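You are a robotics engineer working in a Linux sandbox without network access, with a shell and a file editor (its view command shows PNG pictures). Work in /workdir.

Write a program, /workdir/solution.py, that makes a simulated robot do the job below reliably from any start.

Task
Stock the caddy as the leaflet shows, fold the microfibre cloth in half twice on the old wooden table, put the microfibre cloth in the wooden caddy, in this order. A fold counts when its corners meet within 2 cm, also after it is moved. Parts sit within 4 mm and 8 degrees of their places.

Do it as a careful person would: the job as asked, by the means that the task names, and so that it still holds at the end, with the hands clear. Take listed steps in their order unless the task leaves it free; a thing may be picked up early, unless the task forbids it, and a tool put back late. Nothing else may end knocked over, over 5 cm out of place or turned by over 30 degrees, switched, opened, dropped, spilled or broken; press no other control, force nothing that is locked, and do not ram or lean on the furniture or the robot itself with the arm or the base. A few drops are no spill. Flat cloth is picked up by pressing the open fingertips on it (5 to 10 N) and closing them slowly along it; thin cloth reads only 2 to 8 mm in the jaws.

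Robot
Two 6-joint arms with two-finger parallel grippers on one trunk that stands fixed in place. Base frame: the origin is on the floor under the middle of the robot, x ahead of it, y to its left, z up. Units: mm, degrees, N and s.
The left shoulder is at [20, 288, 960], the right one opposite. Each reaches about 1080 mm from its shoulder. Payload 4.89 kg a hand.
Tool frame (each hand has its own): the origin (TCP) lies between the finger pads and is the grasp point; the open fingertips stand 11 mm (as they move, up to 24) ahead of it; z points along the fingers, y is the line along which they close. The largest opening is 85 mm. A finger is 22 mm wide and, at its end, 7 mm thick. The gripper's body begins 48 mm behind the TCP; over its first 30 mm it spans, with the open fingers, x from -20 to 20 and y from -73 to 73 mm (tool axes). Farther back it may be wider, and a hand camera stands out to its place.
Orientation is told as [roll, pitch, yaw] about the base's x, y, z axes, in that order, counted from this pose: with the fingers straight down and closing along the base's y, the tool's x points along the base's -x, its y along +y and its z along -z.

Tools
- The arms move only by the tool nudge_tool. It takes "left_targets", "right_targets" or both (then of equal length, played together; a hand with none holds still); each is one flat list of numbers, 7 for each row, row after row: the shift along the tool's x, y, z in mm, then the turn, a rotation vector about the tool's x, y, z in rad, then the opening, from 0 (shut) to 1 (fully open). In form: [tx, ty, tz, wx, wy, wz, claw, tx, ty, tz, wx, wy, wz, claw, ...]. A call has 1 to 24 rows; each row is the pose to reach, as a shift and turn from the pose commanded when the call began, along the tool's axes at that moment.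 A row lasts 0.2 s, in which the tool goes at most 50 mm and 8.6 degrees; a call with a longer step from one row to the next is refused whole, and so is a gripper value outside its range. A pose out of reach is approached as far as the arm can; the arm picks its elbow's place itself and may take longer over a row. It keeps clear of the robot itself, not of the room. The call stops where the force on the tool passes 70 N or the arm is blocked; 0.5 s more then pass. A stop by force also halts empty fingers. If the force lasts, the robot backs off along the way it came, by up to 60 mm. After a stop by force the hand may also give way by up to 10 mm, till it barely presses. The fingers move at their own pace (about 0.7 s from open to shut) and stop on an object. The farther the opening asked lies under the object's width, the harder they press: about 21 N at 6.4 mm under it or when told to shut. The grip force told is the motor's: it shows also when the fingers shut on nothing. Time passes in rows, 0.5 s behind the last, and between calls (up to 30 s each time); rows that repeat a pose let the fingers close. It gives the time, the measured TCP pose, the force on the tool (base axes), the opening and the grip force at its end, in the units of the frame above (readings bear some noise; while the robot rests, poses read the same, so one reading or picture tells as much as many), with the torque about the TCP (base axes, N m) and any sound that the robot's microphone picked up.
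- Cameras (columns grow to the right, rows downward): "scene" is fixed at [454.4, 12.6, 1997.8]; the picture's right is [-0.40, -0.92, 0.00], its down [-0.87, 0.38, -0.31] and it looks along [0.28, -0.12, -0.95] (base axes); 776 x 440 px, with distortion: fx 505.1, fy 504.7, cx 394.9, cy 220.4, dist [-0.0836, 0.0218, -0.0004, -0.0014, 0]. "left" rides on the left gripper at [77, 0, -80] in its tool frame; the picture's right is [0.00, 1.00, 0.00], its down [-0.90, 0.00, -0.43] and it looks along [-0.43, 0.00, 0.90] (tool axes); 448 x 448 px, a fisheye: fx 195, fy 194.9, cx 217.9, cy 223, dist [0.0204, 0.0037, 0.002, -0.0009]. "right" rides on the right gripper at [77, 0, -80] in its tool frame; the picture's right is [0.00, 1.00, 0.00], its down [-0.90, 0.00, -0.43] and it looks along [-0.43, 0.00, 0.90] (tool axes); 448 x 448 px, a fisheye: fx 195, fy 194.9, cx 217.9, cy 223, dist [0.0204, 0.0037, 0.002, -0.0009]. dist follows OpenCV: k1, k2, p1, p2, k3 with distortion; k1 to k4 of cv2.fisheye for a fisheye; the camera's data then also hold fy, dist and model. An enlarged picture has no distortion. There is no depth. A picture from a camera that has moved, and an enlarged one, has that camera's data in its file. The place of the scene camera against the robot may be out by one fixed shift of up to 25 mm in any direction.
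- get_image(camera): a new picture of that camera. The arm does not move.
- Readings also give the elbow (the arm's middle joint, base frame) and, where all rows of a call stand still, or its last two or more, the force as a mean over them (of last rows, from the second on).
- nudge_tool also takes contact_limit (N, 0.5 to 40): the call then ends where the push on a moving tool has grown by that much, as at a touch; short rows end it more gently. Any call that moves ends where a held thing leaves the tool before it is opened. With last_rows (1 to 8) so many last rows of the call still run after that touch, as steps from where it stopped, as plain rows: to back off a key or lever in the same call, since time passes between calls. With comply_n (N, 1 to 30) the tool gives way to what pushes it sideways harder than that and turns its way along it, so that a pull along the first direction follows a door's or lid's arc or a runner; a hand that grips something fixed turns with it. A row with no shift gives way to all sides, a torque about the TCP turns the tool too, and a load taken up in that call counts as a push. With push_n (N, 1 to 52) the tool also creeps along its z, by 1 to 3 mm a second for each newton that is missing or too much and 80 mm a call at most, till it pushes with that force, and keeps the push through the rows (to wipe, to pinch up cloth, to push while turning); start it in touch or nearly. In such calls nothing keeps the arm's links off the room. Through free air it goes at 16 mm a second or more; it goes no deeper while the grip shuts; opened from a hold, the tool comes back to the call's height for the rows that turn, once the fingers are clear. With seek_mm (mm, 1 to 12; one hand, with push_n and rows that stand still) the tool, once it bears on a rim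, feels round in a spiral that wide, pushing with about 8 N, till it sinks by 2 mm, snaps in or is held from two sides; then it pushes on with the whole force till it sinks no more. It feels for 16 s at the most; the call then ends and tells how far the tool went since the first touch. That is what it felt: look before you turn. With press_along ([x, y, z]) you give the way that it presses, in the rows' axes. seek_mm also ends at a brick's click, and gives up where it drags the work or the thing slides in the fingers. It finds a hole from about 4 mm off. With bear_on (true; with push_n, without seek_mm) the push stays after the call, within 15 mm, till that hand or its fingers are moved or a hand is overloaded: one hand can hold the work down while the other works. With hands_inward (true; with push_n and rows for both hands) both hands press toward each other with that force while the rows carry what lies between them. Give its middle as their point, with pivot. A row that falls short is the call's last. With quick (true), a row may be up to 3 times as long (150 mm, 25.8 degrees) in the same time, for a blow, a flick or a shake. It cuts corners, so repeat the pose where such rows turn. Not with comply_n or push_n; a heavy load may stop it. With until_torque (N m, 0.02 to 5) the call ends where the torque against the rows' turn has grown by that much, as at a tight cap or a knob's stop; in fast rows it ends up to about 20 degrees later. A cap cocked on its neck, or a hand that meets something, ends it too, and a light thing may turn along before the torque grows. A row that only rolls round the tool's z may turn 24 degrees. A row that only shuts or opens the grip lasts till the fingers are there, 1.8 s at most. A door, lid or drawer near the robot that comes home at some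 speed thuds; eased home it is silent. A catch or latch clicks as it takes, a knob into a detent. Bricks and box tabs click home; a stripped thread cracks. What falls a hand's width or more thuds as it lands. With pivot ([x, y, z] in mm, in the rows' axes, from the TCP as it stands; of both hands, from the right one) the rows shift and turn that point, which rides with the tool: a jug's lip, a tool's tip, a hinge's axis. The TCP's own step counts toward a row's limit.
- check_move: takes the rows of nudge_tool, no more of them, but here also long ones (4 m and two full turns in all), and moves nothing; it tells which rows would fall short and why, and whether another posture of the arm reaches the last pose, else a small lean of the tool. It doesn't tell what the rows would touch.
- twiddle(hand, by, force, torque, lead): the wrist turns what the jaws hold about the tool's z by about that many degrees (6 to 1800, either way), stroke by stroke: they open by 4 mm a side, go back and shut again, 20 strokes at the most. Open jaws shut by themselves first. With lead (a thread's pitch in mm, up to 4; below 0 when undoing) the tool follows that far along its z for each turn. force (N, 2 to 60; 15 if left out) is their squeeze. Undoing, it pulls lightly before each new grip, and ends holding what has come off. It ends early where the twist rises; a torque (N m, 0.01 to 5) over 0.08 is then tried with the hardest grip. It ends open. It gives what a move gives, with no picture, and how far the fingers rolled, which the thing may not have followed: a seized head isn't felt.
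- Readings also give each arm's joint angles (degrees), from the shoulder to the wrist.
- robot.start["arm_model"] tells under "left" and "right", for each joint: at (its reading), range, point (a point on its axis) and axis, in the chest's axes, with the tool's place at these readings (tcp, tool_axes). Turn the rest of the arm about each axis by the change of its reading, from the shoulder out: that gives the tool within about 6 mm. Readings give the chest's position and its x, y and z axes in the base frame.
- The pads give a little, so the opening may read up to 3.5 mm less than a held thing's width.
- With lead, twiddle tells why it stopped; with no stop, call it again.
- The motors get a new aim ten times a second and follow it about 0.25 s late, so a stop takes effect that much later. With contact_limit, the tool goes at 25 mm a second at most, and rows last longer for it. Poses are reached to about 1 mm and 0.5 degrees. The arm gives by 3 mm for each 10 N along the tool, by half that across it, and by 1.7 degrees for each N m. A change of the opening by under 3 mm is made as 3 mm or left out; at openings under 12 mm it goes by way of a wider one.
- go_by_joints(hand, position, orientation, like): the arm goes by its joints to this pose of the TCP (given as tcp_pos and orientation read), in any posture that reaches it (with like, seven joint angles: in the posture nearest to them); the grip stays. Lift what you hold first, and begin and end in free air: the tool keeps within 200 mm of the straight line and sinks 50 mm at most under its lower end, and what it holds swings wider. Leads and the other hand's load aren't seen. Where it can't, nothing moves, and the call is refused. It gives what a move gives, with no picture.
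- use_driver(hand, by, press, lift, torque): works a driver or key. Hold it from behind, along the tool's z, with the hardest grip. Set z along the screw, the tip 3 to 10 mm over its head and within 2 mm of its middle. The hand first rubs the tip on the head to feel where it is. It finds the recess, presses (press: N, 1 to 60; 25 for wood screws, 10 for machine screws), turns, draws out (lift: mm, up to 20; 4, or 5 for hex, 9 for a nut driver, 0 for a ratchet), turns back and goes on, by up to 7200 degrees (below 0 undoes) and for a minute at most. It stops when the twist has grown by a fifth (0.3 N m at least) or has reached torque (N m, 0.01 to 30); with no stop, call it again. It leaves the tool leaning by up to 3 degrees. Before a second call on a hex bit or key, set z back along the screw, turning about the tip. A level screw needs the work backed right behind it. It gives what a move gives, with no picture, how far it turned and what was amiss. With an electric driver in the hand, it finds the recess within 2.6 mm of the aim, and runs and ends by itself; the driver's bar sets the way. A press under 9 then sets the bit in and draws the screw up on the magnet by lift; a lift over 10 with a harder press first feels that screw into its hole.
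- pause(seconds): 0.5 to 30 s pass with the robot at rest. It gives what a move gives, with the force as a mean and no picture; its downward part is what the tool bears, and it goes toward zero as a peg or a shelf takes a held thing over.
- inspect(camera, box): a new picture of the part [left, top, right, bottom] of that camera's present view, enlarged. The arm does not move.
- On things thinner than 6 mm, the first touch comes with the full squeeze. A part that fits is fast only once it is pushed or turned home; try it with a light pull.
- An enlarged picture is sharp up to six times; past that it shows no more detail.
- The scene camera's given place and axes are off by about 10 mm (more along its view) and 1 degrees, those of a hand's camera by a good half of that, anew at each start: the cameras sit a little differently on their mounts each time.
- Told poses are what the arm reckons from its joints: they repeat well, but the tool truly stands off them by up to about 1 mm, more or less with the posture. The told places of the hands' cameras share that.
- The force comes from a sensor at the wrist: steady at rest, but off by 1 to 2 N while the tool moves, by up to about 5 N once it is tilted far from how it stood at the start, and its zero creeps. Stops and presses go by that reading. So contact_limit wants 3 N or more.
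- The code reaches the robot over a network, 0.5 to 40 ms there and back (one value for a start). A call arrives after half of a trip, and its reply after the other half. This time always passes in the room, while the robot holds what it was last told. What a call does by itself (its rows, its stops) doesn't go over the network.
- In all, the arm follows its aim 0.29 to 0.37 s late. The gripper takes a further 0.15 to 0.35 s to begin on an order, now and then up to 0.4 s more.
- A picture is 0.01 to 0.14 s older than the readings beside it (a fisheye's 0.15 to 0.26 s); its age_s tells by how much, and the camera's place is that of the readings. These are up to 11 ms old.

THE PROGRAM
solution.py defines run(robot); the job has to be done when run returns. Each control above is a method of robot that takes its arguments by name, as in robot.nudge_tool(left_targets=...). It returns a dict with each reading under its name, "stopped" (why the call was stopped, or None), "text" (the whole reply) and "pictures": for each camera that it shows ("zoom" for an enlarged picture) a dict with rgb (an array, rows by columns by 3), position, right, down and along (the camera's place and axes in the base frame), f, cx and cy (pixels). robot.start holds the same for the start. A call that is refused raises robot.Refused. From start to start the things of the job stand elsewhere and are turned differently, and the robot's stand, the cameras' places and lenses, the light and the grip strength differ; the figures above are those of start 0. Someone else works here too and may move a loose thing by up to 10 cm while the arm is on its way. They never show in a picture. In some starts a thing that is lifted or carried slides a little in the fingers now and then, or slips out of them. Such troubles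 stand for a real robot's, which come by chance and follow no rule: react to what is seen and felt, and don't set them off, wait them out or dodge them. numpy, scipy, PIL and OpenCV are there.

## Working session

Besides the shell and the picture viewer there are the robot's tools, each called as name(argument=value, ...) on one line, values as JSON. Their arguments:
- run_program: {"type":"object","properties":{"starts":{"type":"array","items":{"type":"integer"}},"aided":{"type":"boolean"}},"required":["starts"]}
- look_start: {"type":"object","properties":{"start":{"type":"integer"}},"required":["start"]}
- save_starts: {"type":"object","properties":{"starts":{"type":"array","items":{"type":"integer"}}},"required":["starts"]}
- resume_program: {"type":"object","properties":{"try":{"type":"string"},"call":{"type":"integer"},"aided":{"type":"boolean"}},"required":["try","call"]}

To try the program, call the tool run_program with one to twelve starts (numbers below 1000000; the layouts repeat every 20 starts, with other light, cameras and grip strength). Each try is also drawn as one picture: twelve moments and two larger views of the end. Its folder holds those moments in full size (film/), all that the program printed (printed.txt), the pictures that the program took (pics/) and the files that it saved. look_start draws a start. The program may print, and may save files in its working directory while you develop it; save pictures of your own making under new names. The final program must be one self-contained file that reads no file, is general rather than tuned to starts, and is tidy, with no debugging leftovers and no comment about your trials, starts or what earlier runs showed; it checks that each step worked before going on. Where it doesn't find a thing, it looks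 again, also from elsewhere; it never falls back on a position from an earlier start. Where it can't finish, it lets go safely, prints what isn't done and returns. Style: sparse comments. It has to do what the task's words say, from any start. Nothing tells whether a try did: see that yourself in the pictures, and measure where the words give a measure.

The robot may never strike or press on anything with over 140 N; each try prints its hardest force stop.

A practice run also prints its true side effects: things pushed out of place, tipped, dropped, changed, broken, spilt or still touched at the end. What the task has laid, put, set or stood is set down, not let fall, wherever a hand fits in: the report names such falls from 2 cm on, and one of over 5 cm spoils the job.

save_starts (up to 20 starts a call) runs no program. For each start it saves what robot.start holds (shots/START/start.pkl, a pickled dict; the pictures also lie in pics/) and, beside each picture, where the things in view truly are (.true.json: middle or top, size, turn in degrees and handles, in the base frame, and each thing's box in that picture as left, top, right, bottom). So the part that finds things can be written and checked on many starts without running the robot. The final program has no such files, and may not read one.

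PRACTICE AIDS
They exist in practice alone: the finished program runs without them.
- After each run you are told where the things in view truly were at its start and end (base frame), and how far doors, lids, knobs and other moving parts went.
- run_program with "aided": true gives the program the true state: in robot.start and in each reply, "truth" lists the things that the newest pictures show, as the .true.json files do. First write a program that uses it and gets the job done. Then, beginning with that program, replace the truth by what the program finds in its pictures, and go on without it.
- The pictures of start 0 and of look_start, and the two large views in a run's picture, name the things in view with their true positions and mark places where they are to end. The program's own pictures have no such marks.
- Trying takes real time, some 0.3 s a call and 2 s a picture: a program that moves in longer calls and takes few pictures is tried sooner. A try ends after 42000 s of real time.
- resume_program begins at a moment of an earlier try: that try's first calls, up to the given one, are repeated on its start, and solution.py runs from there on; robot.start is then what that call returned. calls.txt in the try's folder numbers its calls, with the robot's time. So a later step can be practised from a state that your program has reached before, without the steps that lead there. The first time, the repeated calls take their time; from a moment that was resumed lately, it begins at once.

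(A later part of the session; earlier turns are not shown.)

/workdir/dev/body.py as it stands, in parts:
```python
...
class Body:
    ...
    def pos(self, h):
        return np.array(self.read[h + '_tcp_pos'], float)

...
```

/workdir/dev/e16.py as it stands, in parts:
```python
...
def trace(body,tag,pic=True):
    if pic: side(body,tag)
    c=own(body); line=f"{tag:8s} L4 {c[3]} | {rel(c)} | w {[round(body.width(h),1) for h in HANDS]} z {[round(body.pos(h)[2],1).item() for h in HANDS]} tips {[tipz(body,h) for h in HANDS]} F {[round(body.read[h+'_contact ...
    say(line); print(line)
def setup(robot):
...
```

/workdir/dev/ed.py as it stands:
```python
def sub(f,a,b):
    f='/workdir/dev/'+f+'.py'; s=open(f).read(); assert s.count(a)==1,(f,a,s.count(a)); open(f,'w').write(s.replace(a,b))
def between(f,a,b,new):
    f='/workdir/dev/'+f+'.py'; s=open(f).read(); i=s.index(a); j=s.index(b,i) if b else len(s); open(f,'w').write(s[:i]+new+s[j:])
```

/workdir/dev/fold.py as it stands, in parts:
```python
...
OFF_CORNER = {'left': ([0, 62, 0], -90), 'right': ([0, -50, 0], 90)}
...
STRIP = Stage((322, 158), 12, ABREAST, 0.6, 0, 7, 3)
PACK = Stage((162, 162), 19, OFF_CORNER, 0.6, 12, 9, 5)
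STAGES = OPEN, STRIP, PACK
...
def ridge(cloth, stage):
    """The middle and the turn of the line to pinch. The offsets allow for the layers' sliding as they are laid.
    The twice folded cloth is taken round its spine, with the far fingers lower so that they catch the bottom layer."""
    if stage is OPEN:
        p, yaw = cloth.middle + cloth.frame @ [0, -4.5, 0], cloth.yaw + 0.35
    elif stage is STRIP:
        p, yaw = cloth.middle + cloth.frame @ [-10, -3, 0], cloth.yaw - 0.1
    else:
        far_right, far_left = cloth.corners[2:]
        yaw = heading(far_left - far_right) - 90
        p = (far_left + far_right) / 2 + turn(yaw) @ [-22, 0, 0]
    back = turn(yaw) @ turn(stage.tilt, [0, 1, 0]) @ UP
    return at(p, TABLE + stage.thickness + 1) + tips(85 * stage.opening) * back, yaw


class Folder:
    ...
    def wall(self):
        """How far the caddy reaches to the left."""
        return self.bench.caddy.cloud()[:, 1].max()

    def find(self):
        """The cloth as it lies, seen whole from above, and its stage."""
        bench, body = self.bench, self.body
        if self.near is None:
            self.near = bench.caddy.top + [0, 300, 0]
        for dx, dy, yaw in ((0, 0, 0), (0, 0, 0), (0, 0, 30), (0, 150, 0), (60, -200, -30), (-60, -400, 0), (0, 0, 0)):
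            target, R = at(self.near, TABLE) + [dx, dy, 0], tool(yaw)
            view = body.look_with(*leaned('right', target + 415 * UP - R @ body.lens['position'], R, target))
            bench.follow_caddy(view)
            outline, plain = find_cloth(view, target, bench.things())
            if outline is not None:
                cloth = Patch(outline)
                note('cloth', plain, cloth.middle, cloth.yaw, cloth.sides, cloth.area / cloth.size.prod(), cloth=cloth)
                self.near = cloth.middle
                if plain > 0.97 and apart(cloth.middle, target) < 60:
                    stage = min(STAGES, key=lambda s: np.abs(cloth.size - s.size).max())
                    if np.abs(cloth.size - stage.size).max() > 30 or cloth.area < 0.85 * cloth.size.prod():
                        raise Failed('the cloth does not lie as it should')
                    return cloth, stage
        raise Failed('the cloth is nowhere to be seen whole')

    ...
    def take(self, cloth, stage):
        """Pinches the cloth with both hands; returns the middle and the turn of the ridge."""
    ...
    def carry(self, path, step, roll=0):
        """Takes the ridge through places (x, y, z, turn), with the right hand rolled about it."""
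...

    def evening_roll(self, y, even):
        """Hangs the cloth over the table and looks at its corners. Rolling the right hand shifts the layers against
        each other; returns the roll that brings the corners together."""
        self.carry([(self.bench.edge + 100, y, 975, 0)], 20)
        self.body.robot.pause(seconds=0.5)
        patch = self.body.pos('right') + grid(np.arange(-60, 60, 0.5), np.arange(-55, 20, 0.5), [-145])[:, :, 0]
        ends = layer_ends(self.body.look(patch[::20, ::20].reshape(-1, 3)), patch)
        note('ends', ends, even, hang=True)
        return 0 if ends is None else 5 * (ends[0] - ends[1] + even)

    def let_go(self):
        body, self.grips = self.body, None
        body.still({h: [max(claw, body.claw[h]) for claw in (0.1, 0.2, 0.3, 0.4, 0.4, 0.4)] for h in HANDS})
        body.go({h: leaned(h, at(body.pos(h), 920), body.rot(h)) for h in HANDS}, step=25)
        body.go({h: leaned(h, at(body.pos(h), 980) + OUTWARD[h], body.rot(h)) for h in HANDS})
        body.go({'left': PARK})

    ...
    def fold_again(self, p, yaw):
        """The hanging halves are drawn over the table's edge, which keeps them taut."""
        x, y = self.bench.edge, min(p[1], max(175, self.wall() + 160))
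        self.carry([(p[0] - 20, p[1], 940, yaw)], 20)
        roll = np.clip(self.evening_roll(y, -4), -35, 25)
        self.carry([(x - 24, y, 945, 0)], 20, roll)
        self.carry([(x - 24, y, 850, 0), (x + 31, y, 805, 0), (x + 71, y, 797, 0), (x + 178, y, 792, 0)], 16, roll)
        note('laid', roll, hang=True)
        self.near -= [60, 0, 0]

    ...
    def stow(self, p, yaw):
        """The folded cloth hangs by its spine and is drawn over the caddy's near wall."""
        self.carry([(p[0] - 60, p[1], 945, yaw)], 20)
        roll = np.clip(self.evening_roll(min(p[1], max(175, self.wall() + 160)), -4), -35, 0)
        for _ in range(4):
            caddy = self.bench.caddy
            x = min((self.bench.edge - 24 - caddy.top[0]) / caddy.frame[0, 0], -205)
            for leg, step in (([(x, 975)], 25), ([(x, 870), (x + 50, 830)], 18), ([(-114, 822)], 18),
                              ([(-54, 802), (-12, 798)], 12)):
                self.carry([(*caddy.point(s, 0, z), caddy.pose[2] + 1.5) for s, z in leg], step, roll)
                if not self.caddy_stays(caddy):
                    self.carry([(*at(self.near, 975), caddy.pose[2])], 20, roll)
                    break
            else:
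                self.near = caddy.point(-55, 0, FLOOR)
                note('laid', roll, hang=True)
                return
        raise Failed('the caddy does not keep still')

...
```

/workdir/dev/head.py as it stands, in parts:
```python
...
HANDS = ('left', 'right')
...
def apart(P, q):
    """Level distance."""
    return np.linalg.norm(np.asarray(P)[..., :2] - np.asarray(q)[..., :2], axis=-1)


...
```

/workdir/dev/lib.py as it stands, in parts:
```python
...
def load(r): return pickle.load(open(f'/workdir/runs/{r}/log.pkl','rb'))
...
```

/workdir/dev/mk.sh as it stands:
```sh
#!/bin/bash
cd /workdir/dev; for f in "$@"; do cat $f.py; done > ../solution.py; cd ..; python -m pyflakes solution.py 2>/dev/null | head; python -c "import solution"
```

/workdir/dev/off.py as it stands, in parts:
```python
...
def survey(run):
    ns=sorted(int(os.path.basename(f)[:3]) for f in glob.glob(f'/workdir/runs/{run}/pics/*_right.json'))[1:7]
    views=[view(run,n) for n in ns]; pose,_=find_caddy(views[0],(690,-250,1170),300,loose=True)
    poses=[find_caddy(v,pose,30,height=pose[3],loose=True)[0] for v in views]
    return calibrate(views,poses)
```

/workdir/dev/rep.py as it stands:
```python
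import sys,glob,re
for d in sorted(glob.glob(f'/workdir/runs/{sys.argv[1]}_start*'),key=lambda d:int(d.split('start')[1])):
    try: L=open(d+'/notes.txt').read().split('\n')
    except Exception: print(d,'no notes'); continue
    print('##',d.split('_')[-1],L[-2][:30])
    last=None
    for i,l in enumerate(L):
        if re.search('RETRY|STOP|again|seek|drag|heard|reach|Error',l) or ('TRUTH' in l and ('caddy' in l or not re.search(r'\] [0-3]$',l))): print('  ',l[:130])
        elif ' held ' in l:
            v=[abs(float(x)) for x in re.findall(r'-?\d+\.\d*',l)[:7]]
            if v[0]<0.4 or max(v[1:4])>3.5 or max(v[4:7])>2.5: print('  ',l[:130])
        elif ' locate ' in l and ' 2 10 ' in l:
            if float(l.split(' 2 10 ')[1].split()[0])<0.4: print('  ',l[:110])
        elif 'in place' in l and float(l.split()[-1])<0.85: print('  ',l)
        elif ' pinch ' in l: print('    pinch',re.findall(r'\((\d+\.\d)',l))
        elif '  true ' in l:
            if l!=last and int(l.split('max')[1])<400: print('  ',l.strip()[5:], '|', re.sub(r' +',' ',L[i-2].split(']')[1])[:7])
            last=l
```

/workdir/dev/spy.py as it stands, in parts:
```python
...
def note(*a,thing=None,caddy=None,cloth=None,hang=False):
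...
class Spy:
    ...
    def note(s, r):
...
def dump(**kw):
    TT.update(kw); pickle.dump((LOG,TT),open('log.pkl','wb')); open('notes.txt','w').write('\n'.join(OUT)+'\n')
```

```bash
cd /workdir && cat dev/off.py | head -40; grep -n " pinch \| cloth \|in place" runs/043_start387/notes.txt | cut -c1-150; python - <<'E'
import pickle,numpy as np
print(pickle.load(open('/workdir/runs/043_start387/log.pkl','rb'))[1]['fix'].round(5).tolist())
E
sed -n 185,200p runs/043_start387/calls.txt
```

```text
"""Offline access to the pictures of a run of the final build."""
import os,json,glob
os.environ['PARTS']='head geo see items scene body bench stock fold'
exec(open('/workdir/dev/lib.py').read())
def note(*a,**k): print('  ',*a,*[getattr(v,'middle',v) for v in k.values()])
def pic(run,n,cam=None):
    f=[g for g in sorted(glob.glob(f'/workdir/runs/{run}/pics/{n:03d}_*.json')) if n or 'right' in g][0]
    j={k:(np.array(v) if isinstance(v,list) and k!='dist' else v) for k,v in json.load(open(f)).items()}
    j['rgb']=cv2.imread(f[:-4]+'png')[...,::-1].copy(); return j
LR=np.array([[0,1,0],[-0.9015,0,-0.4328],[-0.4328,0,0.9015]]).T
def hand(j):
    A=Rot.from_matrix(np.array([j['right'],j['down'],j['along']]).T).as_matrix(); R=A@LR.T
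    return j['position']-R@[77,0,-80],R
def view(run,n,fix=np.zeros(6),w=85,of=None):
    j=pic(run,n); return View(j,fix,(*hand(pic(run,of) if of else j),w))
def survey(run):
    ns=sorted(int(os.path.basename(f)[:3]) for f in glob.glob(f'/workdir/runs/{run}/pics/*_right.json'))[1:7]
    views=[view(run,n) for n in ns]; pose,_=find_caddy(views[0],(690,-250,1170),300,loose=True)
    poses=[find_caddy(v,pose,30,height=pose[3],loose=True)[0] for v in views]
    return calibrate(views,poses)
126:145   310 cloth 1.00 [747.8 189.2 758. ] 4.73 [318.8 317.5 316.4 317.7] 1.00 
129:150   320 in place 95 1.00
130:151   330 pinch (6.8, 16.7, 777.5) (7.6, 18.6, 778.0)
132:162   351 cloth 1.00 [755.4 190.5 758. ] -0.69 [158.5 327.  154.2 324.2] 1.03 
135:167   363 in place 86 0.99
136:168   370 pinch (8.8, 36.7, 780.8) (8.8, 30.1, 781.1)
140:185   398 cloth 1.00 [654.5 175.9 758. ] -2.90 [158.3 166.9 162.8 159.2] 1.05 
143:190   410 in place 49 0.92
144:191   417 pinch (14.0, 29.3, 782.2) (10.8, 34.2, 782.2)
152:213   450 cloth 1.00 [ 692.9 -129.6  758. ] 1.41 [167.5 162.7 169.1 156. ] 1.03 
[-0.94055, 1.48638, 1.23281, 0.00066, -0.00063, 0.00189]
185 398.1 s get_image
186 402.4 s nudge_tool
187 405.8 s nudge_tool
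188 407.6 s nudge_tool
189 409.7 s nudge_tool
190 409.7 s get_image
191 417.1 s nudge_tool
192 419.5 s nudge_tool
193 421.0 s nudge_tool
194 422.0 s pause
195 422.0 s inspect
196 422.0 s get_image
197 425.4 s nudge_tool
198 425.5 s get_image
199 427.3 s nudge_tool
200 428.8 s nudge_tool
```

```bash
cd /workdir && python - <<'E'
exec(open('/workdir/dev/off.py').read())
for s in (361,365,367):
    fix,pose,a=survey(f'040_start{s}'); print(s,fix.round(5).tolist(),pose,a)
E
sed -n 172,179p runs/040_start365/calls.txt;  awk '$2>330' runs/040_start367/calls.txt | tail -32 | head -14
cat > /tmp/ed3.py <<'E'
exec(open('/workdir/dev/ed.py').read())
sub('fold','''        return 0 if ends is None else 5 * (ends[0] - ends[1] + even)''','''        return 0 if ends is None else np.clip(4 * (ends[0] - ends[1] - even), -25, 25)''')
sub('fold','''np.clip(self.evening_roll(y, -4), -35, 25)''','''self.evening_roll(y, 3)''')
sub('fold','''np.clip(self.evening_roll(min(p[1], max(175, self.wall() + 160)), -4), -35, 0)''','''min(0, self.evening_roll(min(p[1], max(175, self.wall() + 160)), 2))''')
sub('fold','''[-10, -3, 0]''','''[-10.5, -3, 0]''')
E
python /tmp/ed3.py
```

```text
361 [-4.08388, -0.79284, 2.36871, 0.00561, 0.0107, -0.00543] [698.32 -44.75  -0.09 778.49] 0.8673469387755102
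365 [-3.59924, 0.38773, -3.81933, 0.00412, -0.00929, 0.0006] [ 679.4  -142.31    0.06  777.54] 0.8027210884353742
367 [-0.21859, -0.79685, -9.83552, 0.00034, -0.01302, -0.00183] [ 749.51 -131.8     1.37  781.38] 0.8401360544217688
172 405.5 s nudge_tool
173 408.9 s nudge_tool
174 410.8 s nudge_tool
175 412.9 s nudge_tool
176 412.9 s get_image
177 418.9 s nudge_tool
178 421.4 s nudge_tool
179 422.9 s nudge_tool
169 383.9 s nudge_tool
170 386.0 s nudge_tool
171 388.6 s nudge_tool
172 390.5 s nudge_tool
173 392.0 s nudge_tool
174 395.0 s nudge_tool
175 398.7 s nudge_tool
176 398.7 s get_image
177 403.2 s nudge_tool
178 406.6 s nudge_tool
179 408.5 s nudge_tool
180 410.6 s nudge_tool
181 410.6 s get_image
182 417.7 s nudge_tool
```

```bash
cd /workdir && cat > dev/e21.py <<'E'
FIX={(698,-45):[-4.08388,-0.79284,2.36871,0.00561,0.0107,-0.00543],(679,-143):[-3.59924,0.38773,-3.81933,0.00412,-0.00929,0.0006],
     (749,-130):[-0.21859,-0.79685,-9.83552,0.00034,-0.01302,-0.00183],(748,-130):[-0.94055,1.48638,1.23281,0.00066,-0.00063,0.00189]}
def run(robot):
    try:
        f,body,_,_=setup(robot); f.grips=OFF_CORNER; body.claw={h:0 for h in HANDS}
        body.fix=np.array(min(FIX.items(),key=lambda kv:apart(kv[0],f.bench.caddy.top))[1])
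        a,b=body.pos('left'),body.pos('right'); f.near=(a+b)/2-[60,0,0]
        trace(body,'pinched'); f.let_go()
        for op in (0.75,0.75):
            cloth,_=f.find(); trace(body,'lies',False)
            p,yaw=f.take(cloth,PACK._replace(opening=op)); trace(body,'op%.2f'%op)
            x,y=f.bench.edge,p[1]
            f.carry([(p[0]-60,y,945,yaw),(x-24,y,945,0)],20); trace(body,'hang')
            f.carry([(x-24,y,850,0),(x+31,y,805,0),(x+71,y,797,0),(x+178,y,792,0)],16); f.near-=[60,0,0]
            f.let_go()
        trace(body,'lies',False)
    except Exception: print(traceback.format_exc()[-600:])
    dump()
E
dev/mk.sh head geo see items scene body bench stock fold spy e16 e21
```

```text
(no output)
```

resume_program(try="040_start361", call=169, aided=true)

```text
start 361: the program ran to its end; ended at 473 s after 58 calls; force stops 0; side effects: none; picture: runs/044_start361/film.png
truly, at the start (base frame, mm): wooden caddy middle [698.0, -45.0, 765.0], turned -90.0 degrees; orange screw jar middle [534.0, -260.0, 780.0], turned -48.0 degrees; green grease tub middle [734.0, -195.0, 776.0], turned 138.0 degrees; blue cleaner can middle [920.0, -193.0, 806.0], turned 117.0 degrees; yellow oil bottle middle [842.0, -247.0, 801.0], turned -49.0 degrees; small black torch middle [916.0, -115.0, 809.0], turned 91.0 degrees; red round brush middle [605.0, -225.0, 803.0], turned -70.0 degrees; microfibre cloth middle [760.0, 253.0, 753.0], its own corners [[575.0, 400.0, 754.0], [613.0, 79.0, 753.0], [934.0, 111.0, 754.0], [896.0, 432.0, 753.0]], 100% lying open; old wooden table top [890.0, 300.0, 750.0], turned -90.0 degrees; wooden caddy top [643.0, -45.0, 756.0], turned -90.0 degrees
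truly, at the end (base frame, mm): wooden caddy middle [698.0, -45.0, 765.0], turned -90.0 degrees; orange screw jar middle [818.0, -103.0, 786.0], turned -49.0 degrees; green grease tub middle [820.0, 13.0, 782.0], turned 138.0 degrees; blue cleaner can middle [774.0, -45.0, 812.0], turned 132.0 degrees; yellow oil bottle middle [766.0, -121.0, 807.0], turned -86.0 degrees; small black torch middle [835.0, -45.0, 815.0], turned 84.0 degrees; red round brush middle [767.0, 32.0, 809.0], turned -138.0 degrees; microfibre cloth middle [634.0, 226.0, 762.0], its own corners [[550.0, 148.0, 763.0], [563.0, 143.0, 771.0], [556.0, 148.0, 753.0], [556.0, 151.0, 759.0]], 27% lying open; old wooden table top [890.0, 300.0, 750.0], turned -90.0 degrees; wooden caddy top [643.0, -45.0, 756.0], turned -90.0 degrees; vice jaw middle [490.0, 780.0, 820.0], slid to 0.0 (shut 0.0, open 80.0); vice screw bar middle [415.0, 780.0, 796.0], turned to 0.0 degrees (shut 0.0, open 200.0)
truly, parts that move: vice jaw slides from 0 (shut) to 80 (open) mm: 0 at the start, 0 to 0 on the way, 0 at the end; vice screw bar turns from 0 (shut) to 200 (open) degrees: 0 at the start, 0 to 0 on the way, 0 at the end
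pinched  L4 [555. 137. 771.] | -5,4,-18 -8,9,-13 -12,5,-8 | w [12.0, 10.9] z [783.0, 780.3] tips ['10.8/8.3', '8.0/5.7'] F [9.9, 10.0]
lies     L4 [543. 139. 771.] | -4,4,-18 -7,9,-13 -12,4,-8 | w [85.1, 84.8] z [1080.0, 1087.9] tips ['319.3/319.3', '330.4/324.0'] F [-0.6, -0.8]
op0.75   L4 [570. 138. 771.] | -7,4,-18 -10,9,-13 -14,5,-8 | w [12.3, 12.3] z [782.8, 780.8] tips ['10.7/8.0', '8.6/6.0'] F [10.0, 9.5]
hang     L4 [439. 140. 825.] | 37,4,-21 27,7,-15 9,6,-18 | w [11.5, 11.5] z [944.5, 944.5] tips ['170.5/170.5', '170.5/170.5'] F [-0.3, -0.4]
lies     L4 [561. 142. 771.] | -3,3,-18 -5,8,-12 -12,6,-8 | w [85.1, 84.8] z [1079.9, 1086.8] tips ['319.3/319.1', '329.3/322.9'] F [0.1, -0.2]
op0.75   L4 [588. 142. 771.] | -7,3,-18 -9,8,-12 -15,5,-8 | w [12.9, 10.9] z [782.6, 781.4] tips ['10.4/7.8', '9.1/6.8'] F [10.1, 10.4]
hang     L4 [441. 144. 823.] | 28,5,-22 19,6,-15 8,6,-18 | w [12.0, 10.4] z [945.2, 944.4] tips ['171.2/171.2', '170.4/170.4'] F [-0.2, -0.7]
lies     L4 [563. 143. 771.] | -7,5,-18 -7,8,-12 -13,5,-8 | w [84.8, 33.9] z [1080.1, 980.1] tips ['319.3/319.3', '207.4/207.1'] F [-0.2, -0.2]
```

resume_program(try="043_start387", call=191, aided=true)

```text
start 387: the program ran to its end; ended at 514 s after 58 calls; force stops 0; side effects: none; picture: runs/045_start387/film.png
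truly, at the start (base frame, mm): wooden caddy middle [748.0, -131.0, 765.0], turned -89.0 degrees; orange screw jar middle [688.0, -296.0, 780.0], turned 10.0 degrees; green grease tub middle [828.0, -351.0, 776.0], turned 2.0 degrees; blue cleaner can middle [762.0, -304.0, 806.0], turned -98.0 degrees; yellow oil bottle middle [910.0, -368.0, 801.0], turned -10.0 degrees; small black torch middle [855.0, -276.0, 809.0], turned -133.0 degrees; red round brush middle [769.0, -367.0, 803.0], turned -93.0 degrees; microfibre cloth middle [753.0, 187.0, 753.0], its own corners [[569.0, 336.0, 754.0], [604.0, 15.0, 753.0], [926.0, 43.0, 754.0], [891.0, 365.0, 753.0]], 100% lying open; old wooden table top [940.0, 200.0, 750.0], turned -90.0 degrees; wooden caddy top [694.0, -132.0, 756.0], turned -89.0 degrees
truly, at the end (base frame, mm): wooden caddy middle [748.0, -130.0, 765.0], turned -89.0 degrees; orange screw jar middle [869.0, -185.0, 786.0], turned 26.0 degrees; green grease tub middle [869.0, -68.0, 782.0], turned 25.0 degrees; blue cleaner can middle [825.0, -128.0, 812.0], turned -83.0 degrees; yellow oil bottle middle [818.0, -205.0, 807.0], turned -18.0 degrees; small black torch middle [886.0, -127.0, 815.0], turned -117.0 degrees; red round brush middle [815.0, -52.0, 809.0], turned -161.0 degrees; microfibre cloth middle [679.0, 178.0, 762.0], its own corners [[591.0, 104.0, 763.0], [606.0, 99.0, 770.0], [597.0, 103.0, 753.0], [598.0, 105.0, 759.0]], 27% lying open; old wooden table top [940.0, 200.0, 750.0], turned -90.0 degrees; wooden caddy top [694.0, -132.0, 756.0], turned -89.0 degrees; vice jaw middle [540.0, 680.0, 820.0], slid to 0.0 (shut 0.0, open 80.0); vice screw bar middle [465.0, 680.0, 796.0], turned to 0.0 degrees (shut 0.0, open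 200.0); leaflet middle [1087.0, -85.0, 883.0], turned -97.0 degrees
truly, parts that move: vice jaw slides from 0 (shut) to 80 (open) mm: 0 at the start, 0 to 0 on the way, 0 at the end; vice screw bar turns from 0 (shut) to 200 (open) degrees: 0 at the start, 0 to 0 on the way, 0 at the end
pinched  L4 [597.  97. 771.] | -2,2,-18 -6,6,-13 -12,3,-8 | w [14.0, 10.8] z [782.1, 782.1] tips ['10.1/7.2', '9.8/7.5'] F [10.0, 9.6]
lies     L4 [586.  98. 771.] | -2,2,-18 -6,7,-13 -12,3,-9 | w [84.8, 85.2] z [1080.6, 1089.3] tips ['320.0/319.7', '331.7/325.6'] F [0.0, 1.0]
op0.75   L4 [613.  97. 771.] | -6,2,-18 -10,7,-13 -14,3,-8 | w [13.2, 11.6] z [782.4, 783.1] tips ['10.3/7.6', '10.8/8.4'] F [9.9, 9.9]
hang     L4 [486.  95. 823.] | 36,5,-23 25,6,-19 14,5,-20 | w [12.0, 10.8] z [944.6, 944.8] tips ['170.6/170.6', '170.8/170.8'] F [-0.1, -0.3]
lies     L4 [603.  98. 771.] | -5,4,-18 -7,7,-13 -12,4,-8 | w [85.2, 85.2] z [1080.3, 1087.9] tips ['319.7/319.5', '330.1/324.4'] F [-0.5, 0.3]
op0.75   L4 [630.  97. 771.] | -10,4,-18 -12,8,-13 -15,4,-8 | w [13.6, 12.8] z [781.7, 783.2] tips ['9.7/6.8', '11.1/8.4'] F [9.9, 9.2]
hang     L4 [492.  97. 822.] | 42,3,-22 23,4,-17 15,6,-20 | w [12.4, 11.6] z [945.1, 944.9] tips ['171.1/171.1', '170.9/170.9'] F [-0.3, -0.5]
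lies     L4 [606.  99. 770.] | -9,4,-17 -8,6,-11 -15,5,-7 | w [85.2, 34.0] z [1081.2, 980.1] tips ['320.6/320.4', '207.3/207.2'] F [0.1, 0.4]
```

resume_program(try="040_start365", call=177, aided=true)

```text
start 365: the program ran to its end; ended at 525 s after 58 calls; force stops 0; side effects: none; picture: runs/046_start365/film.png
truly, at the start (base frame, mm): wooden caddy middle [678.0, -143.0, 765.0], turned -90.0 degrees; orange screw jar middle [522.0, -328.0, 780.0], turned 2.0 degrees; green grease tub middle [644.0, -310.0, 776.0], turned -93.0 degrees; blue cleaner can middle [912.0, -334.0, 806.0], turned 153.0 degrees; yellow oil bottle middle [834.0, -379.0, 801.0], turned -28.0 degrees; small black torch middle [756.0, -325.0, 809.0], turned -168.0 degrees; red round brush middle [729.0, -376.0, 803.0], turned -82.0 degrees; microfibre cloth middle [680.0, 223.0, 753.0], its own corners [[509.0, 386.0, 754.0], [518.0, 63.0, 753.0], [841.0, 66.0, 754.0], [832.0, 389.0, 753.0]], 100% lying open; old wooden table top [840.0, 200.0, 750.0], turned -90.0 degrees; wooden caddy top [624.0, -143.0, 756.0], turned -90.0 degrees
truly, at the end (base frame, mm): wooden caddy middle [679.0, -143.0, 765.0], turned -90.0 degrees; orange screw jar middle [800.0, -200.0, 786.0], turned 2.0 degrees; green grease tub middle [801.0, -84.0, 782.0], turned -93.0 degrees; blue cleaner can middle [755.0, -142.0, 812.0], turned 145.0 degrees; yellow oil bottle middle [748.0, -219.0, 807.0], turned 2.0 degrees; small black torch middle [816.0, -141.0, 815.0], turned -168.0 degrees; red round brush middle [748.0, -66.0, 809.0], turned -158.0 degrees; microfibre cloth middle [579.0, 182.0, 762.0], its own corners [[493.0, 106.0, 762.0], [507.0, 99.0, 770.0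], [506.0, 99.0, 753.0], [505.0, 103.0, 758.0]], 27% lying open; old wooden table top [840.0, 200.0, 750.0], turned -90.0 degrees; wooden caddy top [624.0, -143.0, 756.0], turned -90.0 degrees; vice jaw middle [440.0, 680.0, 820.0], slid to 0.0 (shut 0.0, open 80.0); vice screw bar middle [365.0, 680.0, 796.0], turned to 0.0 degrees (shut 0.0, open 200.0); leaflet middle [1016.0, 86.0, 883.0], turned -79.0 degrees; tumbler middle [750.0, 550.0, 796.0], turned -90.0 degrees
truly, parts that move: vice jaw slides from 0 (shut) to 80 (open) mm: 0 at the start, 0 to 0 on the way, 0 at the end; vice screw bar turns from 0 (shut) to 200 (open) degrees: 0 at the start, 0 to 0 on the way, 0 at the end
pinched  L4 [504.  96. 770.] | 1,-1,-17 -4,6,-12 -10,5,-8 | w [13.6, 11.3] z [781.8, 781.5] tips ['9.8/6.9', '9.2/6.8'] F [8.7, 9.7]
lies     L4 [494.  96. 770.] | 0,0,-17 -5,6,-12 -11,5,-8 | w [85.3, 84.7] z [1079.3, 1084.7] tips ['318.6/318.6', '324.0/323.8'] F [-0.6, -0.4]
op0.75   L4 [520.  97. 771.] | -3,0,-18 -8,6,-13 -13,5,-8 | w [14.5, 12.5] z [782.1, 781.3] tips ['10.2/7.1', '9.1/6.5'] F [9.9, 10.0]
hang     L4 [395.  98. 823.] | 43,4,-16 23,8,-15 17,10,-18 | w [13.6, 11.6] z [944.6, 944.6] tips ['170.6/170.6', '170.7/170.6'] F [-0.3, -0.8]
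lies     L4 [504. 103. 770.] | 0,1,-17 -3,6,-12 -11,7,-8 | w [85.3, 85.3] z [1081.2, 1083.6] tips ['320.7/320.3', '323.0/322.8'] F [-0.5, -0.4]
op0.75   L4 [532. 101. 771.] | -5,2,-18 -7,7,-13 -15,7,-8 | w [12.8, 12.5] z [782.1, 781.3] tips ['10.0/7.3', '9.1/6.5'] F [9.7, 9.9]
hang     L4 [387. 105. 822.] | 49,-4,-16 35,0,-12 14,12,-19 | w [11.9, 11.6] z [943.9, 943.9] tips ['169.9/169.9', '169.9/169.9'] F [0.0, -1.0]
lies     L4 [507.  99. 770.] | -1,0,-17 -2,4,-12 -14,7,-8 | w [85.3, 34.5] z [1080.5, 980.5] tips ['319.8/319.8', '207.8/207.7'] F [-0.2, -0.6]
```

resume_program(try="040_start367", call=182, aided=true)

```text
start 367: the program ran to its end; ended at 518 s after 58 calls; force stops 0; side effects: none; picture: runs/047_start367/film.png
truly, at the start (base frame, mm): wooden caddy middle [748.0, -131.0, 765.0], turned -89.0 degrees; orange screw jar middle [688.0, -296.0, 780.0], turned 10.0 degrees; green grease tub middle [828.0, -351.0, 776.0], turned 2.0 degrees; blue cleaner can middle [762.0, -304.0, 806.0], turned -98.0 degrees; yellow oil bottle middle [910.0, -367.0, 801.0], turned -10.0 degrees; small black torch middle [855.0, -276.0, 809.0], turned -133.0 degrees; red round brush middle [769.0, -367.0, 803.0], turned -93.0 degrees; microfibre cloth middle [753.0, 187.0, 753.0], its own corners [[569.0, 336.0, 754.0], [604.0, 15.0, 753.0], [926.0, 43.0, 754.0], [891.0, 365.0, 753.0]], 100% lying open; old wooden table top [940.0, 200.0, 750.0], turned -90.0 degrees; wooden caddy top [694.0, -132.0, 756.0], turned -89.0 degrees
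truly, at the end (base frame, mm): wooden caddy middle [749.0, -130.0, 765.0], turned -89.0 degrees; orange screw jar middle [870.0, -187.0, 786.0], turned 26.0 degrees; green grease tub middle [871.0, -70.0, 782.0], turned 25.0 degrees; blue cleaner can middle [826.0, -128.0, 812.0], turned -114.0 degrees; yellow oil bottle middle [821.0, -205.0, 807.0], turned 5.0 degrees; small black torch middle [887.0, -126.0, 815.0], turned -35.0 degrees; red round brush middle [816.0, -53.0, 809.0], turned -108.0 degrees; microfibre cloth middle [677.0, 180.0, 762.0], its own corners [[587.0, 108.0, 763.0], [601.0, 104.0, 771.0], [596.0, 103.0, 753.0], [596.0, 108.0, 759.0]], 27% lying open; old wooden table top [940.0, 200.0, 750.0], turned -90.0 degrees; wooden caddy top [695.0, -132.0, 756.0], turned -89.0 degrees; vice jaw middle [540.0, 680.0, 820.0], slid to 0.0 (shut 0.0, open 80.0); vice screw bar middle [465.0, 680.0, 796.0], turned to 0.0 degrees (shut 0.0, open 200.0); leaflet middle [1087.0, -85.0, 883.0], turned -97.0 degrees
truly, parts that move: vice jaw slides from 0 (shut) to 80 (open) mm: 0 at the start, 0 to 0 on the way, 0 at the end; vice screw bar turns from 0 (shut) to 200 (open) degrees: 0 at the start, 0 to 0 on the way, 0 at the end
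pinched  L4 [591. 104. 771.] | 2,-3,-18 -6,5,-13 -11,1,-9 | w [13.0, 14.0] z [781.9, 783.0] tips ['9.8/7.1', '11.0/8.1'] F [9.9, 10.0]
lies     L4 [579. 105. 771.] | 2,-3,-18 -5,5,-14 -11,1,-9 | w [85.3, 85.0] z [1080.1, 1089.0] tips ['319.4/319.4', '332.2/324.6'] F [-0.4, 0.5]
op0.75   L4 [603. 105. 771.] | -1,-3,-18 -9,5,-13 -13,1,-8 | w [13.3, 13.0] z [781.2, 783.3] tips ['9.2/6.3', '11.2/8.5'] F [9.6, 9.5]
hang     L4 [498. 104. 813.] | 39,-2,-15 18,4,-15 9,2,-17 | w [12.2, 11.9] z [945.1, 944.1] tips ['171.1/171.1', '170.1/170.1'] F [-0.8, 0.2]
lies     L4 [598. 107. 771.] | -2,-2,-18 -5,5,-13 -13,4,-9 | w [85.0, 85.3] z [1079.4, 1089.4] tips ['318.7/318.7', '332.8/324.8'] F [-0.1, 0.8]
op0.75   L4 [622. 106. 771.] | -5,-2,-18 -8,5,-13 -15,4,-8 | w [14.0, 14.0] z [781.5, 783.2] tips ['9.5/6.6', '11.2/8.3'] F [9.0, 10.4]
hang     L4 [502. 101. 818.] | 43,0,-17 29,5,-15 15,6,-21 | w [13.0, 12.2] z [945.1, 944.5] tips ['171.1/171.1', '170.5/170.5'] F [-0.4, 0.0]
lies     L4 [601. 104. 771.] | -5,-1,-18 -5,4,-12 -14,4,-8 | w [85.3, 33.8] z [1079.4, 979.7] tips ['318.8/318.6', '206.9/206.8'] F [-0.6, 0.4]
```

```bash
cd /workdir && cat > /tmp/ed4.py <<'E'
exec(open('/workdir/dev/ed.py').read())
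sub('fold','''OFF_CORNER, 0.6, 12, 9, 5)''','''OFF_CORNER, 0.75, 12, 9, 5)''')
sub('fold','''[-10.5, -3, 0]''','''[-10, -3, 0]''')
sub('fold','''(-54, 802), (-12, 798)]''','''(-56, 802), (-17, 798)]''')
sub('fold','''self.evening_roll(y, 3)''','''self.evening_roll(y)''')
sub('fold','''min(0, self.evening_roll(min(p[1], max(175, self.wall() + 160)), 2))''','''min(0, self.evening_roll(self.lane(p)))''')
sub('fold','''x, y = self.bench.edge, min(p[1], max(175, self.wall() + 160))''','''x, y = self.bench.edge, self.lane(p)''')
sub('fold','''    def find(self):
''','''    def lane(self, p):
        """A y near the point's that is in reach of both hands and clear of the caddy."""
        return min(p[1], max(175, self.wall() + 160))

    def find(self):
''')
sub('fold','''def evening_roll(self, y, even):''','''def evening_roll(self, y):''')
sub('fold','''note('ends', ends, even, hang=True)''','''note('ends', ends, hang=True)''')
sub('fold','''4 * (ends[0] - ends[1] - even)''','''4 * (ends[0] - ends[1] - 3)''')
E
python /tmp/ed4.py; python dev/rep.py 043 | grep -v "pinch\|max" | cut -c1-150 | head -70; sed -n 18,60p runs/043_start384/notes.txt | cut -c1-190
```

```text
## start380 220   485 cpu 73.48
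   144   323 again [-0.1 -0.7  0.1] [1.0, -2.2, 4.9]
## start381 206   443 cpu 58.28
    48   119 held 0.91 [-0.3  0.3  7.3] [-0. -0.  0.] [761.7 -61.3 819.3] tilt 0.10 err [0.7 1.7 0.3] 0
    72   174 again [0.3 0.6 0. ] [0.3, -1.1, 3.5]
## start382 213   456 cpu 57.89
    96   217 again [-0.2 -0.1 -0.3] [0.8, -0.5, 2.8]
## start383 216   467 cpu 71.24
## start384 238   516 cpu 80.36
    18    54 RETRY screw jar it is not where it was
    37    97 held 0.76 [ 1.   0.1 20.4] [-0.4 -0.3  0. ] [ 683.2 -343.5  781.1] tilt 0.20 err [ 0.2 -2.5  0.1] 0
    38   103    STOP stopped in row 11 (right hand): the held thing left the tool; the commanded pose is now the measured one [756.7,
    38   103 RETRY screw jar it slipped from the fingers
    82   204 again [0.5 0.5 0. ] [0.5, 0.0, 2.1]
   120   286 again [ 0.1 -0.1  0.2] [2.9, 1.3, 2.8]
## start385 210   454 cpu 66.59
    70   164 held 0.84 [0.3 0.6 4.9] [-0.1 -0.4 -0. ] [ 754.4 -142.8  851.9] tilt 0.20 err [ 1.4 -0.8  0.9] 0
   186   420    STOP stopped in row 13 (left hand): the held thing left the tool; the commanded pose is now the measured one [617.5, 
   187   421    STOP stopped in row 1 (right hand): the held thing left the tool; the commanded pose is now the measured one [618.4, 
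## start386 214   445 cpu 54.22
## start387 213   450 cpu 53.29
    56   137 again [-0.1 -0.1  0.2] [-0.1, -1.5, 3.5]
    75   173 again [-0.2 -0.3  0. ] [0.2, 0.1, 3.2]
## start388 207   434 cpu 48.82
    87   196 held 0.61 [-2.2 -0.4  4.2] [ 2.3 -0.  -1. ] [ 756.9 -119.1  847.8] tilt 1.50 err [-0.1 -0.1 -4.2] 2
    90   203 again [ 0.5  0.7 -2.4] [1.5, -0.2, 0.6]
   128   274 held 0.59 [-4.8  0.6  9. ] [5.  0.  0.2] [757.2  32.2 845.3] tilt 4.40 err [ 0.2  0.2 -8.7] 1
   131   281 again [ 0.  -0.  -1.7] [0.2, -0.2, 0.3]
   137   291 locate brush 2 10 0.39 [757.5  33.8 809.5] tilt 0.00 err [1.5 0.8 0.5] 0
## start389 211   448 cpu 56.82
   135   293 again [-0.1  0.3 -0.1] [-0.8, 2.5, 2.4]
## start394 206   456 cpu 58.21
## start399 224   478 cpu 76.07
   147   328 drag left [639.6 201.9 775.5] [-25.5 -14.4   0. ]
   154   344 RETRY the cloth lay out of reach
 18    54 RETRY screw jar it is not where it was
 22    62 caddy 0.84 [ 689.5 -135.7    3.1  780.2] err [-0.5 -0.7  0.1]
 24    65 caddy 0.73 [ 689.4 -136.1    3.   780.2] err [-0.6 -1.1  0. ]
 24    65 fallen 0.23
 24    65 locate screw jar 2 450 0.26 [ 551.  -375.8  780.5] tilt 0.00 err [-2.  -1.8  0.5] 0
 26    73 caddy 0.91 [ 689.5 -135.5    3.   780.2] err [-0.5 -0.5  0. ]
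 26    73 fallen 0.41
 26    73 locate screw jar 3 450 0.43 [ 551.7 -376.5  780.5] tilt 0.00 err [-1.3 -2.5  0.5] 0
 26    73 plan 16 25.95 (0, 0)
 26    73 travel 24 5 [[567, -292, 901], [552, -377, 901]]
 28    79 caddy 0.87 [ 689.2 -135.5    3.1  780.2] err [-0.8 -0.5  0.1]
 28    79 locate screw jar 1 15 0.59 [ 552.1 -375.6  780.5] tilt 0.00 err [-0.9 -1.6  0.5] 0
 30    83 caddy 0.60 [ 688.7 -135.4    3.1  780.2] err [-1.3 -0.4  0.1]
 30    83 locate screw jar 1 15 0.60 [ 552.2 -376.6  780.5] tilt 0.00 err [-0.8 -2.6  0.5] 0
 33    89 grip 54.30 32.30 [0.3, 0.1, 0.1]
 34    89 reference 0.81 [ 1.2 -1.2 -1.6] [-0. -0.  0.]
 34    89 travel 8 45 [[552, -377, 823], [596, -361, 823], [644, -357, 823], [692, -341, 823], [740, -325, 823], [780, -293, 861], [776, -245, 853], [800, -197, 853], [812, -187, 853]]
 35    97    TRUTH moved orange screw jar [552.0, -375.0, 781.0] [683.0, -341.0, 781.0] 0
 36    97 caddy 0.94 [ 689.8 -135.6    3.1  780.2] err [-0.2 -0.6  0.1]
 37    97 held 0.76 [ 1.   0.1 20.4] [-0.4 -0.3  0. ] [ 683.2 -343.5  781.1] tilt 0.20 err [ 0.2 -2.5  0.1] 0
 37    97 travel 8 28 [[684, -344, 843], [732, -332, 843], [780, -300, 849], [780, -252, 873], [796, -204, 873], [813, -188, 873]]
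 38   103    TRUTH moved orange screw jar [683.0, -341.0, 781.0] [742.0, -317.0, 780.0] 0
 38   103    STOP stopped in row 11 (right hand): the held thing left the tool; the commanded pose is now the measured one [756.7, -315.6, 842.0]
 38   103 RETRY screw jar it slipped from the fingers
 42   109 caddy 0.82 [ 689.1 -135.8    3.   780.2] err [-0.9 -0.8 -0. ]
 44   112 caddy 0.78 [ 689.1 -136.     3.   780.2] err [-0.9 -1.  -0. ]
 44   112 locate screw jar 2 450 0.66 [ 740.1 -317.6  780.5] tilt 0.00 err [-1.9 -0.6  0.5] 0
 44   112 fallen 0.17
 44   112 locate oil bottle 1 130 0.20 [ 781.8 -373.8  801. ] tilt 0.00 err [-1.2  0.2  0. ] 0
 44   112 plan 16 22.18 (0, 0)
 44   112 travel 24 8 [[783, -352, 901], [740, -316, 901], [740, -318, 901]]
 46   121 caddy 0.90 [ 688.5 -135.5    3.   780.2] err [-1.5 -0.5  0. ]
 46   121 locate screw jar 1 15 0.60 [ 739.8 -317.1  780.5] tilt 0.00 err [-2.2 -0.1  0.5] 0
 46   121 fallen 0.22
 46   121 locate oil bottle 1 130 0.15 [ 780.6 -375.3  801. ] tilt 0.00 err [-2.4 -1.3  0. ] 0
 48   125 caddy 0.90 [ 688.4 -134.9    3.2  780.2] err [-1.6  0.1  0.2]
 48   125 locate screw jar 1 15 0.64 [ 739.4 -316.7  780.5] tilt 0.00 err [-2.6  0.3  0.5] 0
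 48   125 locate oil bottle 1 130 0.58 [ 780.7 -374.6  801. ] tilt 0.00 err [-2.3 -0.6  0. ] 0
 48   125 locate torch 1 130 0.66 [ 866.8 -292.1  808.8] tilt 0.00 err [-0.2  0.9 -0.2] 0
 51   130 grip 54.00 32.50 [0.3, -0.1, 0.7]
 52   130 reference 0.81 [ 0.5  1.  -1.1] [ 0. -0.  0.]
 52   130 travel 8 20 [[739, -317, 929], [771, -277, 852], [771, -229, 853], [811, -185, 853], [811, -186, 853]]
 54   144 caddy 0.85 [ 688.5 -135.5    3.1  780.2] err [-1.5 -0.5  0.1]
```

```bash
cd /workdir && python - <<'E'
import pickle,glob,collections,numpy as np
for run in ('023','043'):
    C=collections.Counter()
    for d in sorted(glob.glob(f'runs/{run}_start*')):
        LOG,_=pickle.load(open(d+'/log.pkl','rb'))
        for e in LOG:
            if e['tag'].startswith(('held','reference')): C[e['pic'].get('model') or round(e['pic']['f'],-2)]+=1
    print(run,dict(C))
import cv2
LOG,_=pickle.load(open('runs/043_start388/log.pkl','rb'))
ims=[cv2.resize(e['pic']['rgb'],(380,380))[...,::-1] for e in LOG if e['tag'].startswith(('held','reference')) and (80<e['n']<90 or e['n']>118)]
print([(e['n'],e['tag']) for e in LOG if e['tag'].startswith(('held','reference')) and (80<e['n']<90 or e['n']>118)])
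while len(ims)%3: ims.append(ims[0]*0)
cv2.imwrite('pics/m.png',np.vstack([np.hstack(ims[i:i+3]) for i in range(0,len(ims),3)]))
E
grep -n "^ *\(8[0-9]\|9[01]\|12[0-9]\|13[0-2]\) " runs/043_start388/notes.txt | cut -c1-170; sed -n '/def held_thing/,$p' dev/items.py
```

```text
023 {500.0: 57, 600.0: 56, 400.0: 43, 300.0: 11, 800.0: 9, 700.0: 31}
043 {600.0: 69, 700.0: 45, 500.0: 68, 400.0: 67, 800.0: 5, 300.0: 8}
[(83, 'held 0.6776979628360885'), (87, 'held 0.6132316176951754'), (121, 'held 0.790414802186511'), (125, 'held 0.8062790272898869'), (128, 'held 0.5880808471183208')]
63: 80   175 reference 0.55 [ 0.4 -0.4 -1.2] [-2.3 -0.1  1.1]
64: 80   175 travel 8 38 [[992, -232, 852], [969, -184, 860], [921, -152, 860], [873, -132, 863], [825, -160, 864], [781, -160, 866], [749, -124, 864], [749, -121, 864]]
65: 82   186 caddy 0.81 [687.4 -42.8  -0.5 779.3] err [-0.6  0.2 -0.5]
66: 83   186 held 0.68 [-0.9  0.1  2.2] [ 2.3 -0.  -1.1] [ 868.3 -128.3  849. ] tilt 1.60 err [-0.7 -1.3 -1. ] 0
67: 83   186 travel 8 19 [[866, -132, 865], [820, -132, 903], [772, -132, 903], [752, -121, 866], [752, -121, 866]]
68: 86   196 caddy 0.81 [688.2 -43.4  -0.3 779.3] err [ 0.2 -0.4 -0.3]
69: 87   196 held 0.61 [-2.2 -0.4  4.2] [ 2.3 -0.  -1. ] [ 756.9 -119.1  847.8] tilt 1.50 err [-0.1 -0.1 -4.2] 2
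70: 89   200 lower 18.38 [1.3, 0.1, 0.2]
71: 90   203 again [ 0.5  0.7 -2.4] [1.5, -0.2, 0.6]
96:120   257 caddy 0.80 [687.1 -43.5  -0.4 779.3] err [ 0.1 -0.5 -0.4]
97:121   257 held 0.79 [-0.2  0.5  0.7] [-0.3 -0.4  0. ] [ 708.7 -158.5  853.7] tilt 0.30 err [-0.3 -0.5 -0.3] 1
98:121   257 travel 8 28 [[708, -159, 865], [708, -115, 841], [708, -71, 841], [708, -27, 841], [744, 9, 865], [756, 32, 865]]
99:124   269 caddy 0.94 [687.3 -43.6  -0.4 779.3] err [ 0.3 -0.6 -0.4]
100:125   269 held 0.81 [-0.9  0.3  0.6] [ 0. -0.  0.] [720.7 -15.2 852.6] tilt 0.30 err [-0.3 -0.2  0.6] 0
101:125   269 travel 8 8 [[720, -15, 865], [756, 29, 865], [756, 32, 865]]
102:127   274 caddy 0.79 [687.6 -44.   -0.4 779.3] err [ 0.6 -1.  -0.4]
103:128   274 held 0.59 [-4.8  0.6  9. ] [5.  0.  0.2] [757.2  32.2 845.3] tilt 4.40 err [ 0.2  0.2 -8.7] 1
104:130   279 lower 13.42 [0.3, 0.1, -0.3]
105:131   281 again [ 0.  -0.  -1.7] [0.2, -0.2, 0.3]
def held_thing(view, held, things):
    """Where the held item lies in the tool's frame now, and a rating: it may have slid or swung in the fingers."""
    p, R, _ = view.hand
    kind = held.kind
    grip = held.foot - held.axis * (held.foot[2] - 14) / held.axis[2] if held.axis[2] < -0.7 else held.middle
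    best = held, 0.0
    for swings, sides in (([-5, -2.5, 0, 2.5, 5], [0]), (np.arange(-40, 41, 5), np.arange(-12, 13, 3))):
        guesses = [held.moved(p, R)]
        for swing in swings:
            S = turn(swing, [0, 1, 0])
            thing = held.moved(grip - S @ grip, S)
            slides = grid(np.arange(kind.hold[0] - held.length - 8, 7), sides).reshape(-1, 2)
            slides = slides @ [thing.axis, np.cross([0, 1, 0], thing.axis)] @ R.T
            guesses.append(settle([view], thing.moved(p, R), slides, things)[:2])
        for thing in guesses[:1] + [g[1] for g in sorted(guesses[1:], key=lambda g: -g[0])[:3]]:
            for slack in ([1, 1, 1, 0, 0], [1, 1, 1, 0.6, 0.6]):
                thing = fit_thing(view, thing, np.array(slack), things, (2, 1.2))
                colours = colour_match([view], kind, thing.foot[None], thing.axis, things)[0]
                now = thing.moved(-p @ R, R.T)
                rating = edge_match(view, thing, things) * np.sqrt(colours)
                rating -= min(0.12, 1.2 * np.linalg.norm(now.axis - held.axis))
                best = max(best, (now, rating), key=lambda b: b[1])
        if best[1] > 0.5:
            break
    return best
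```

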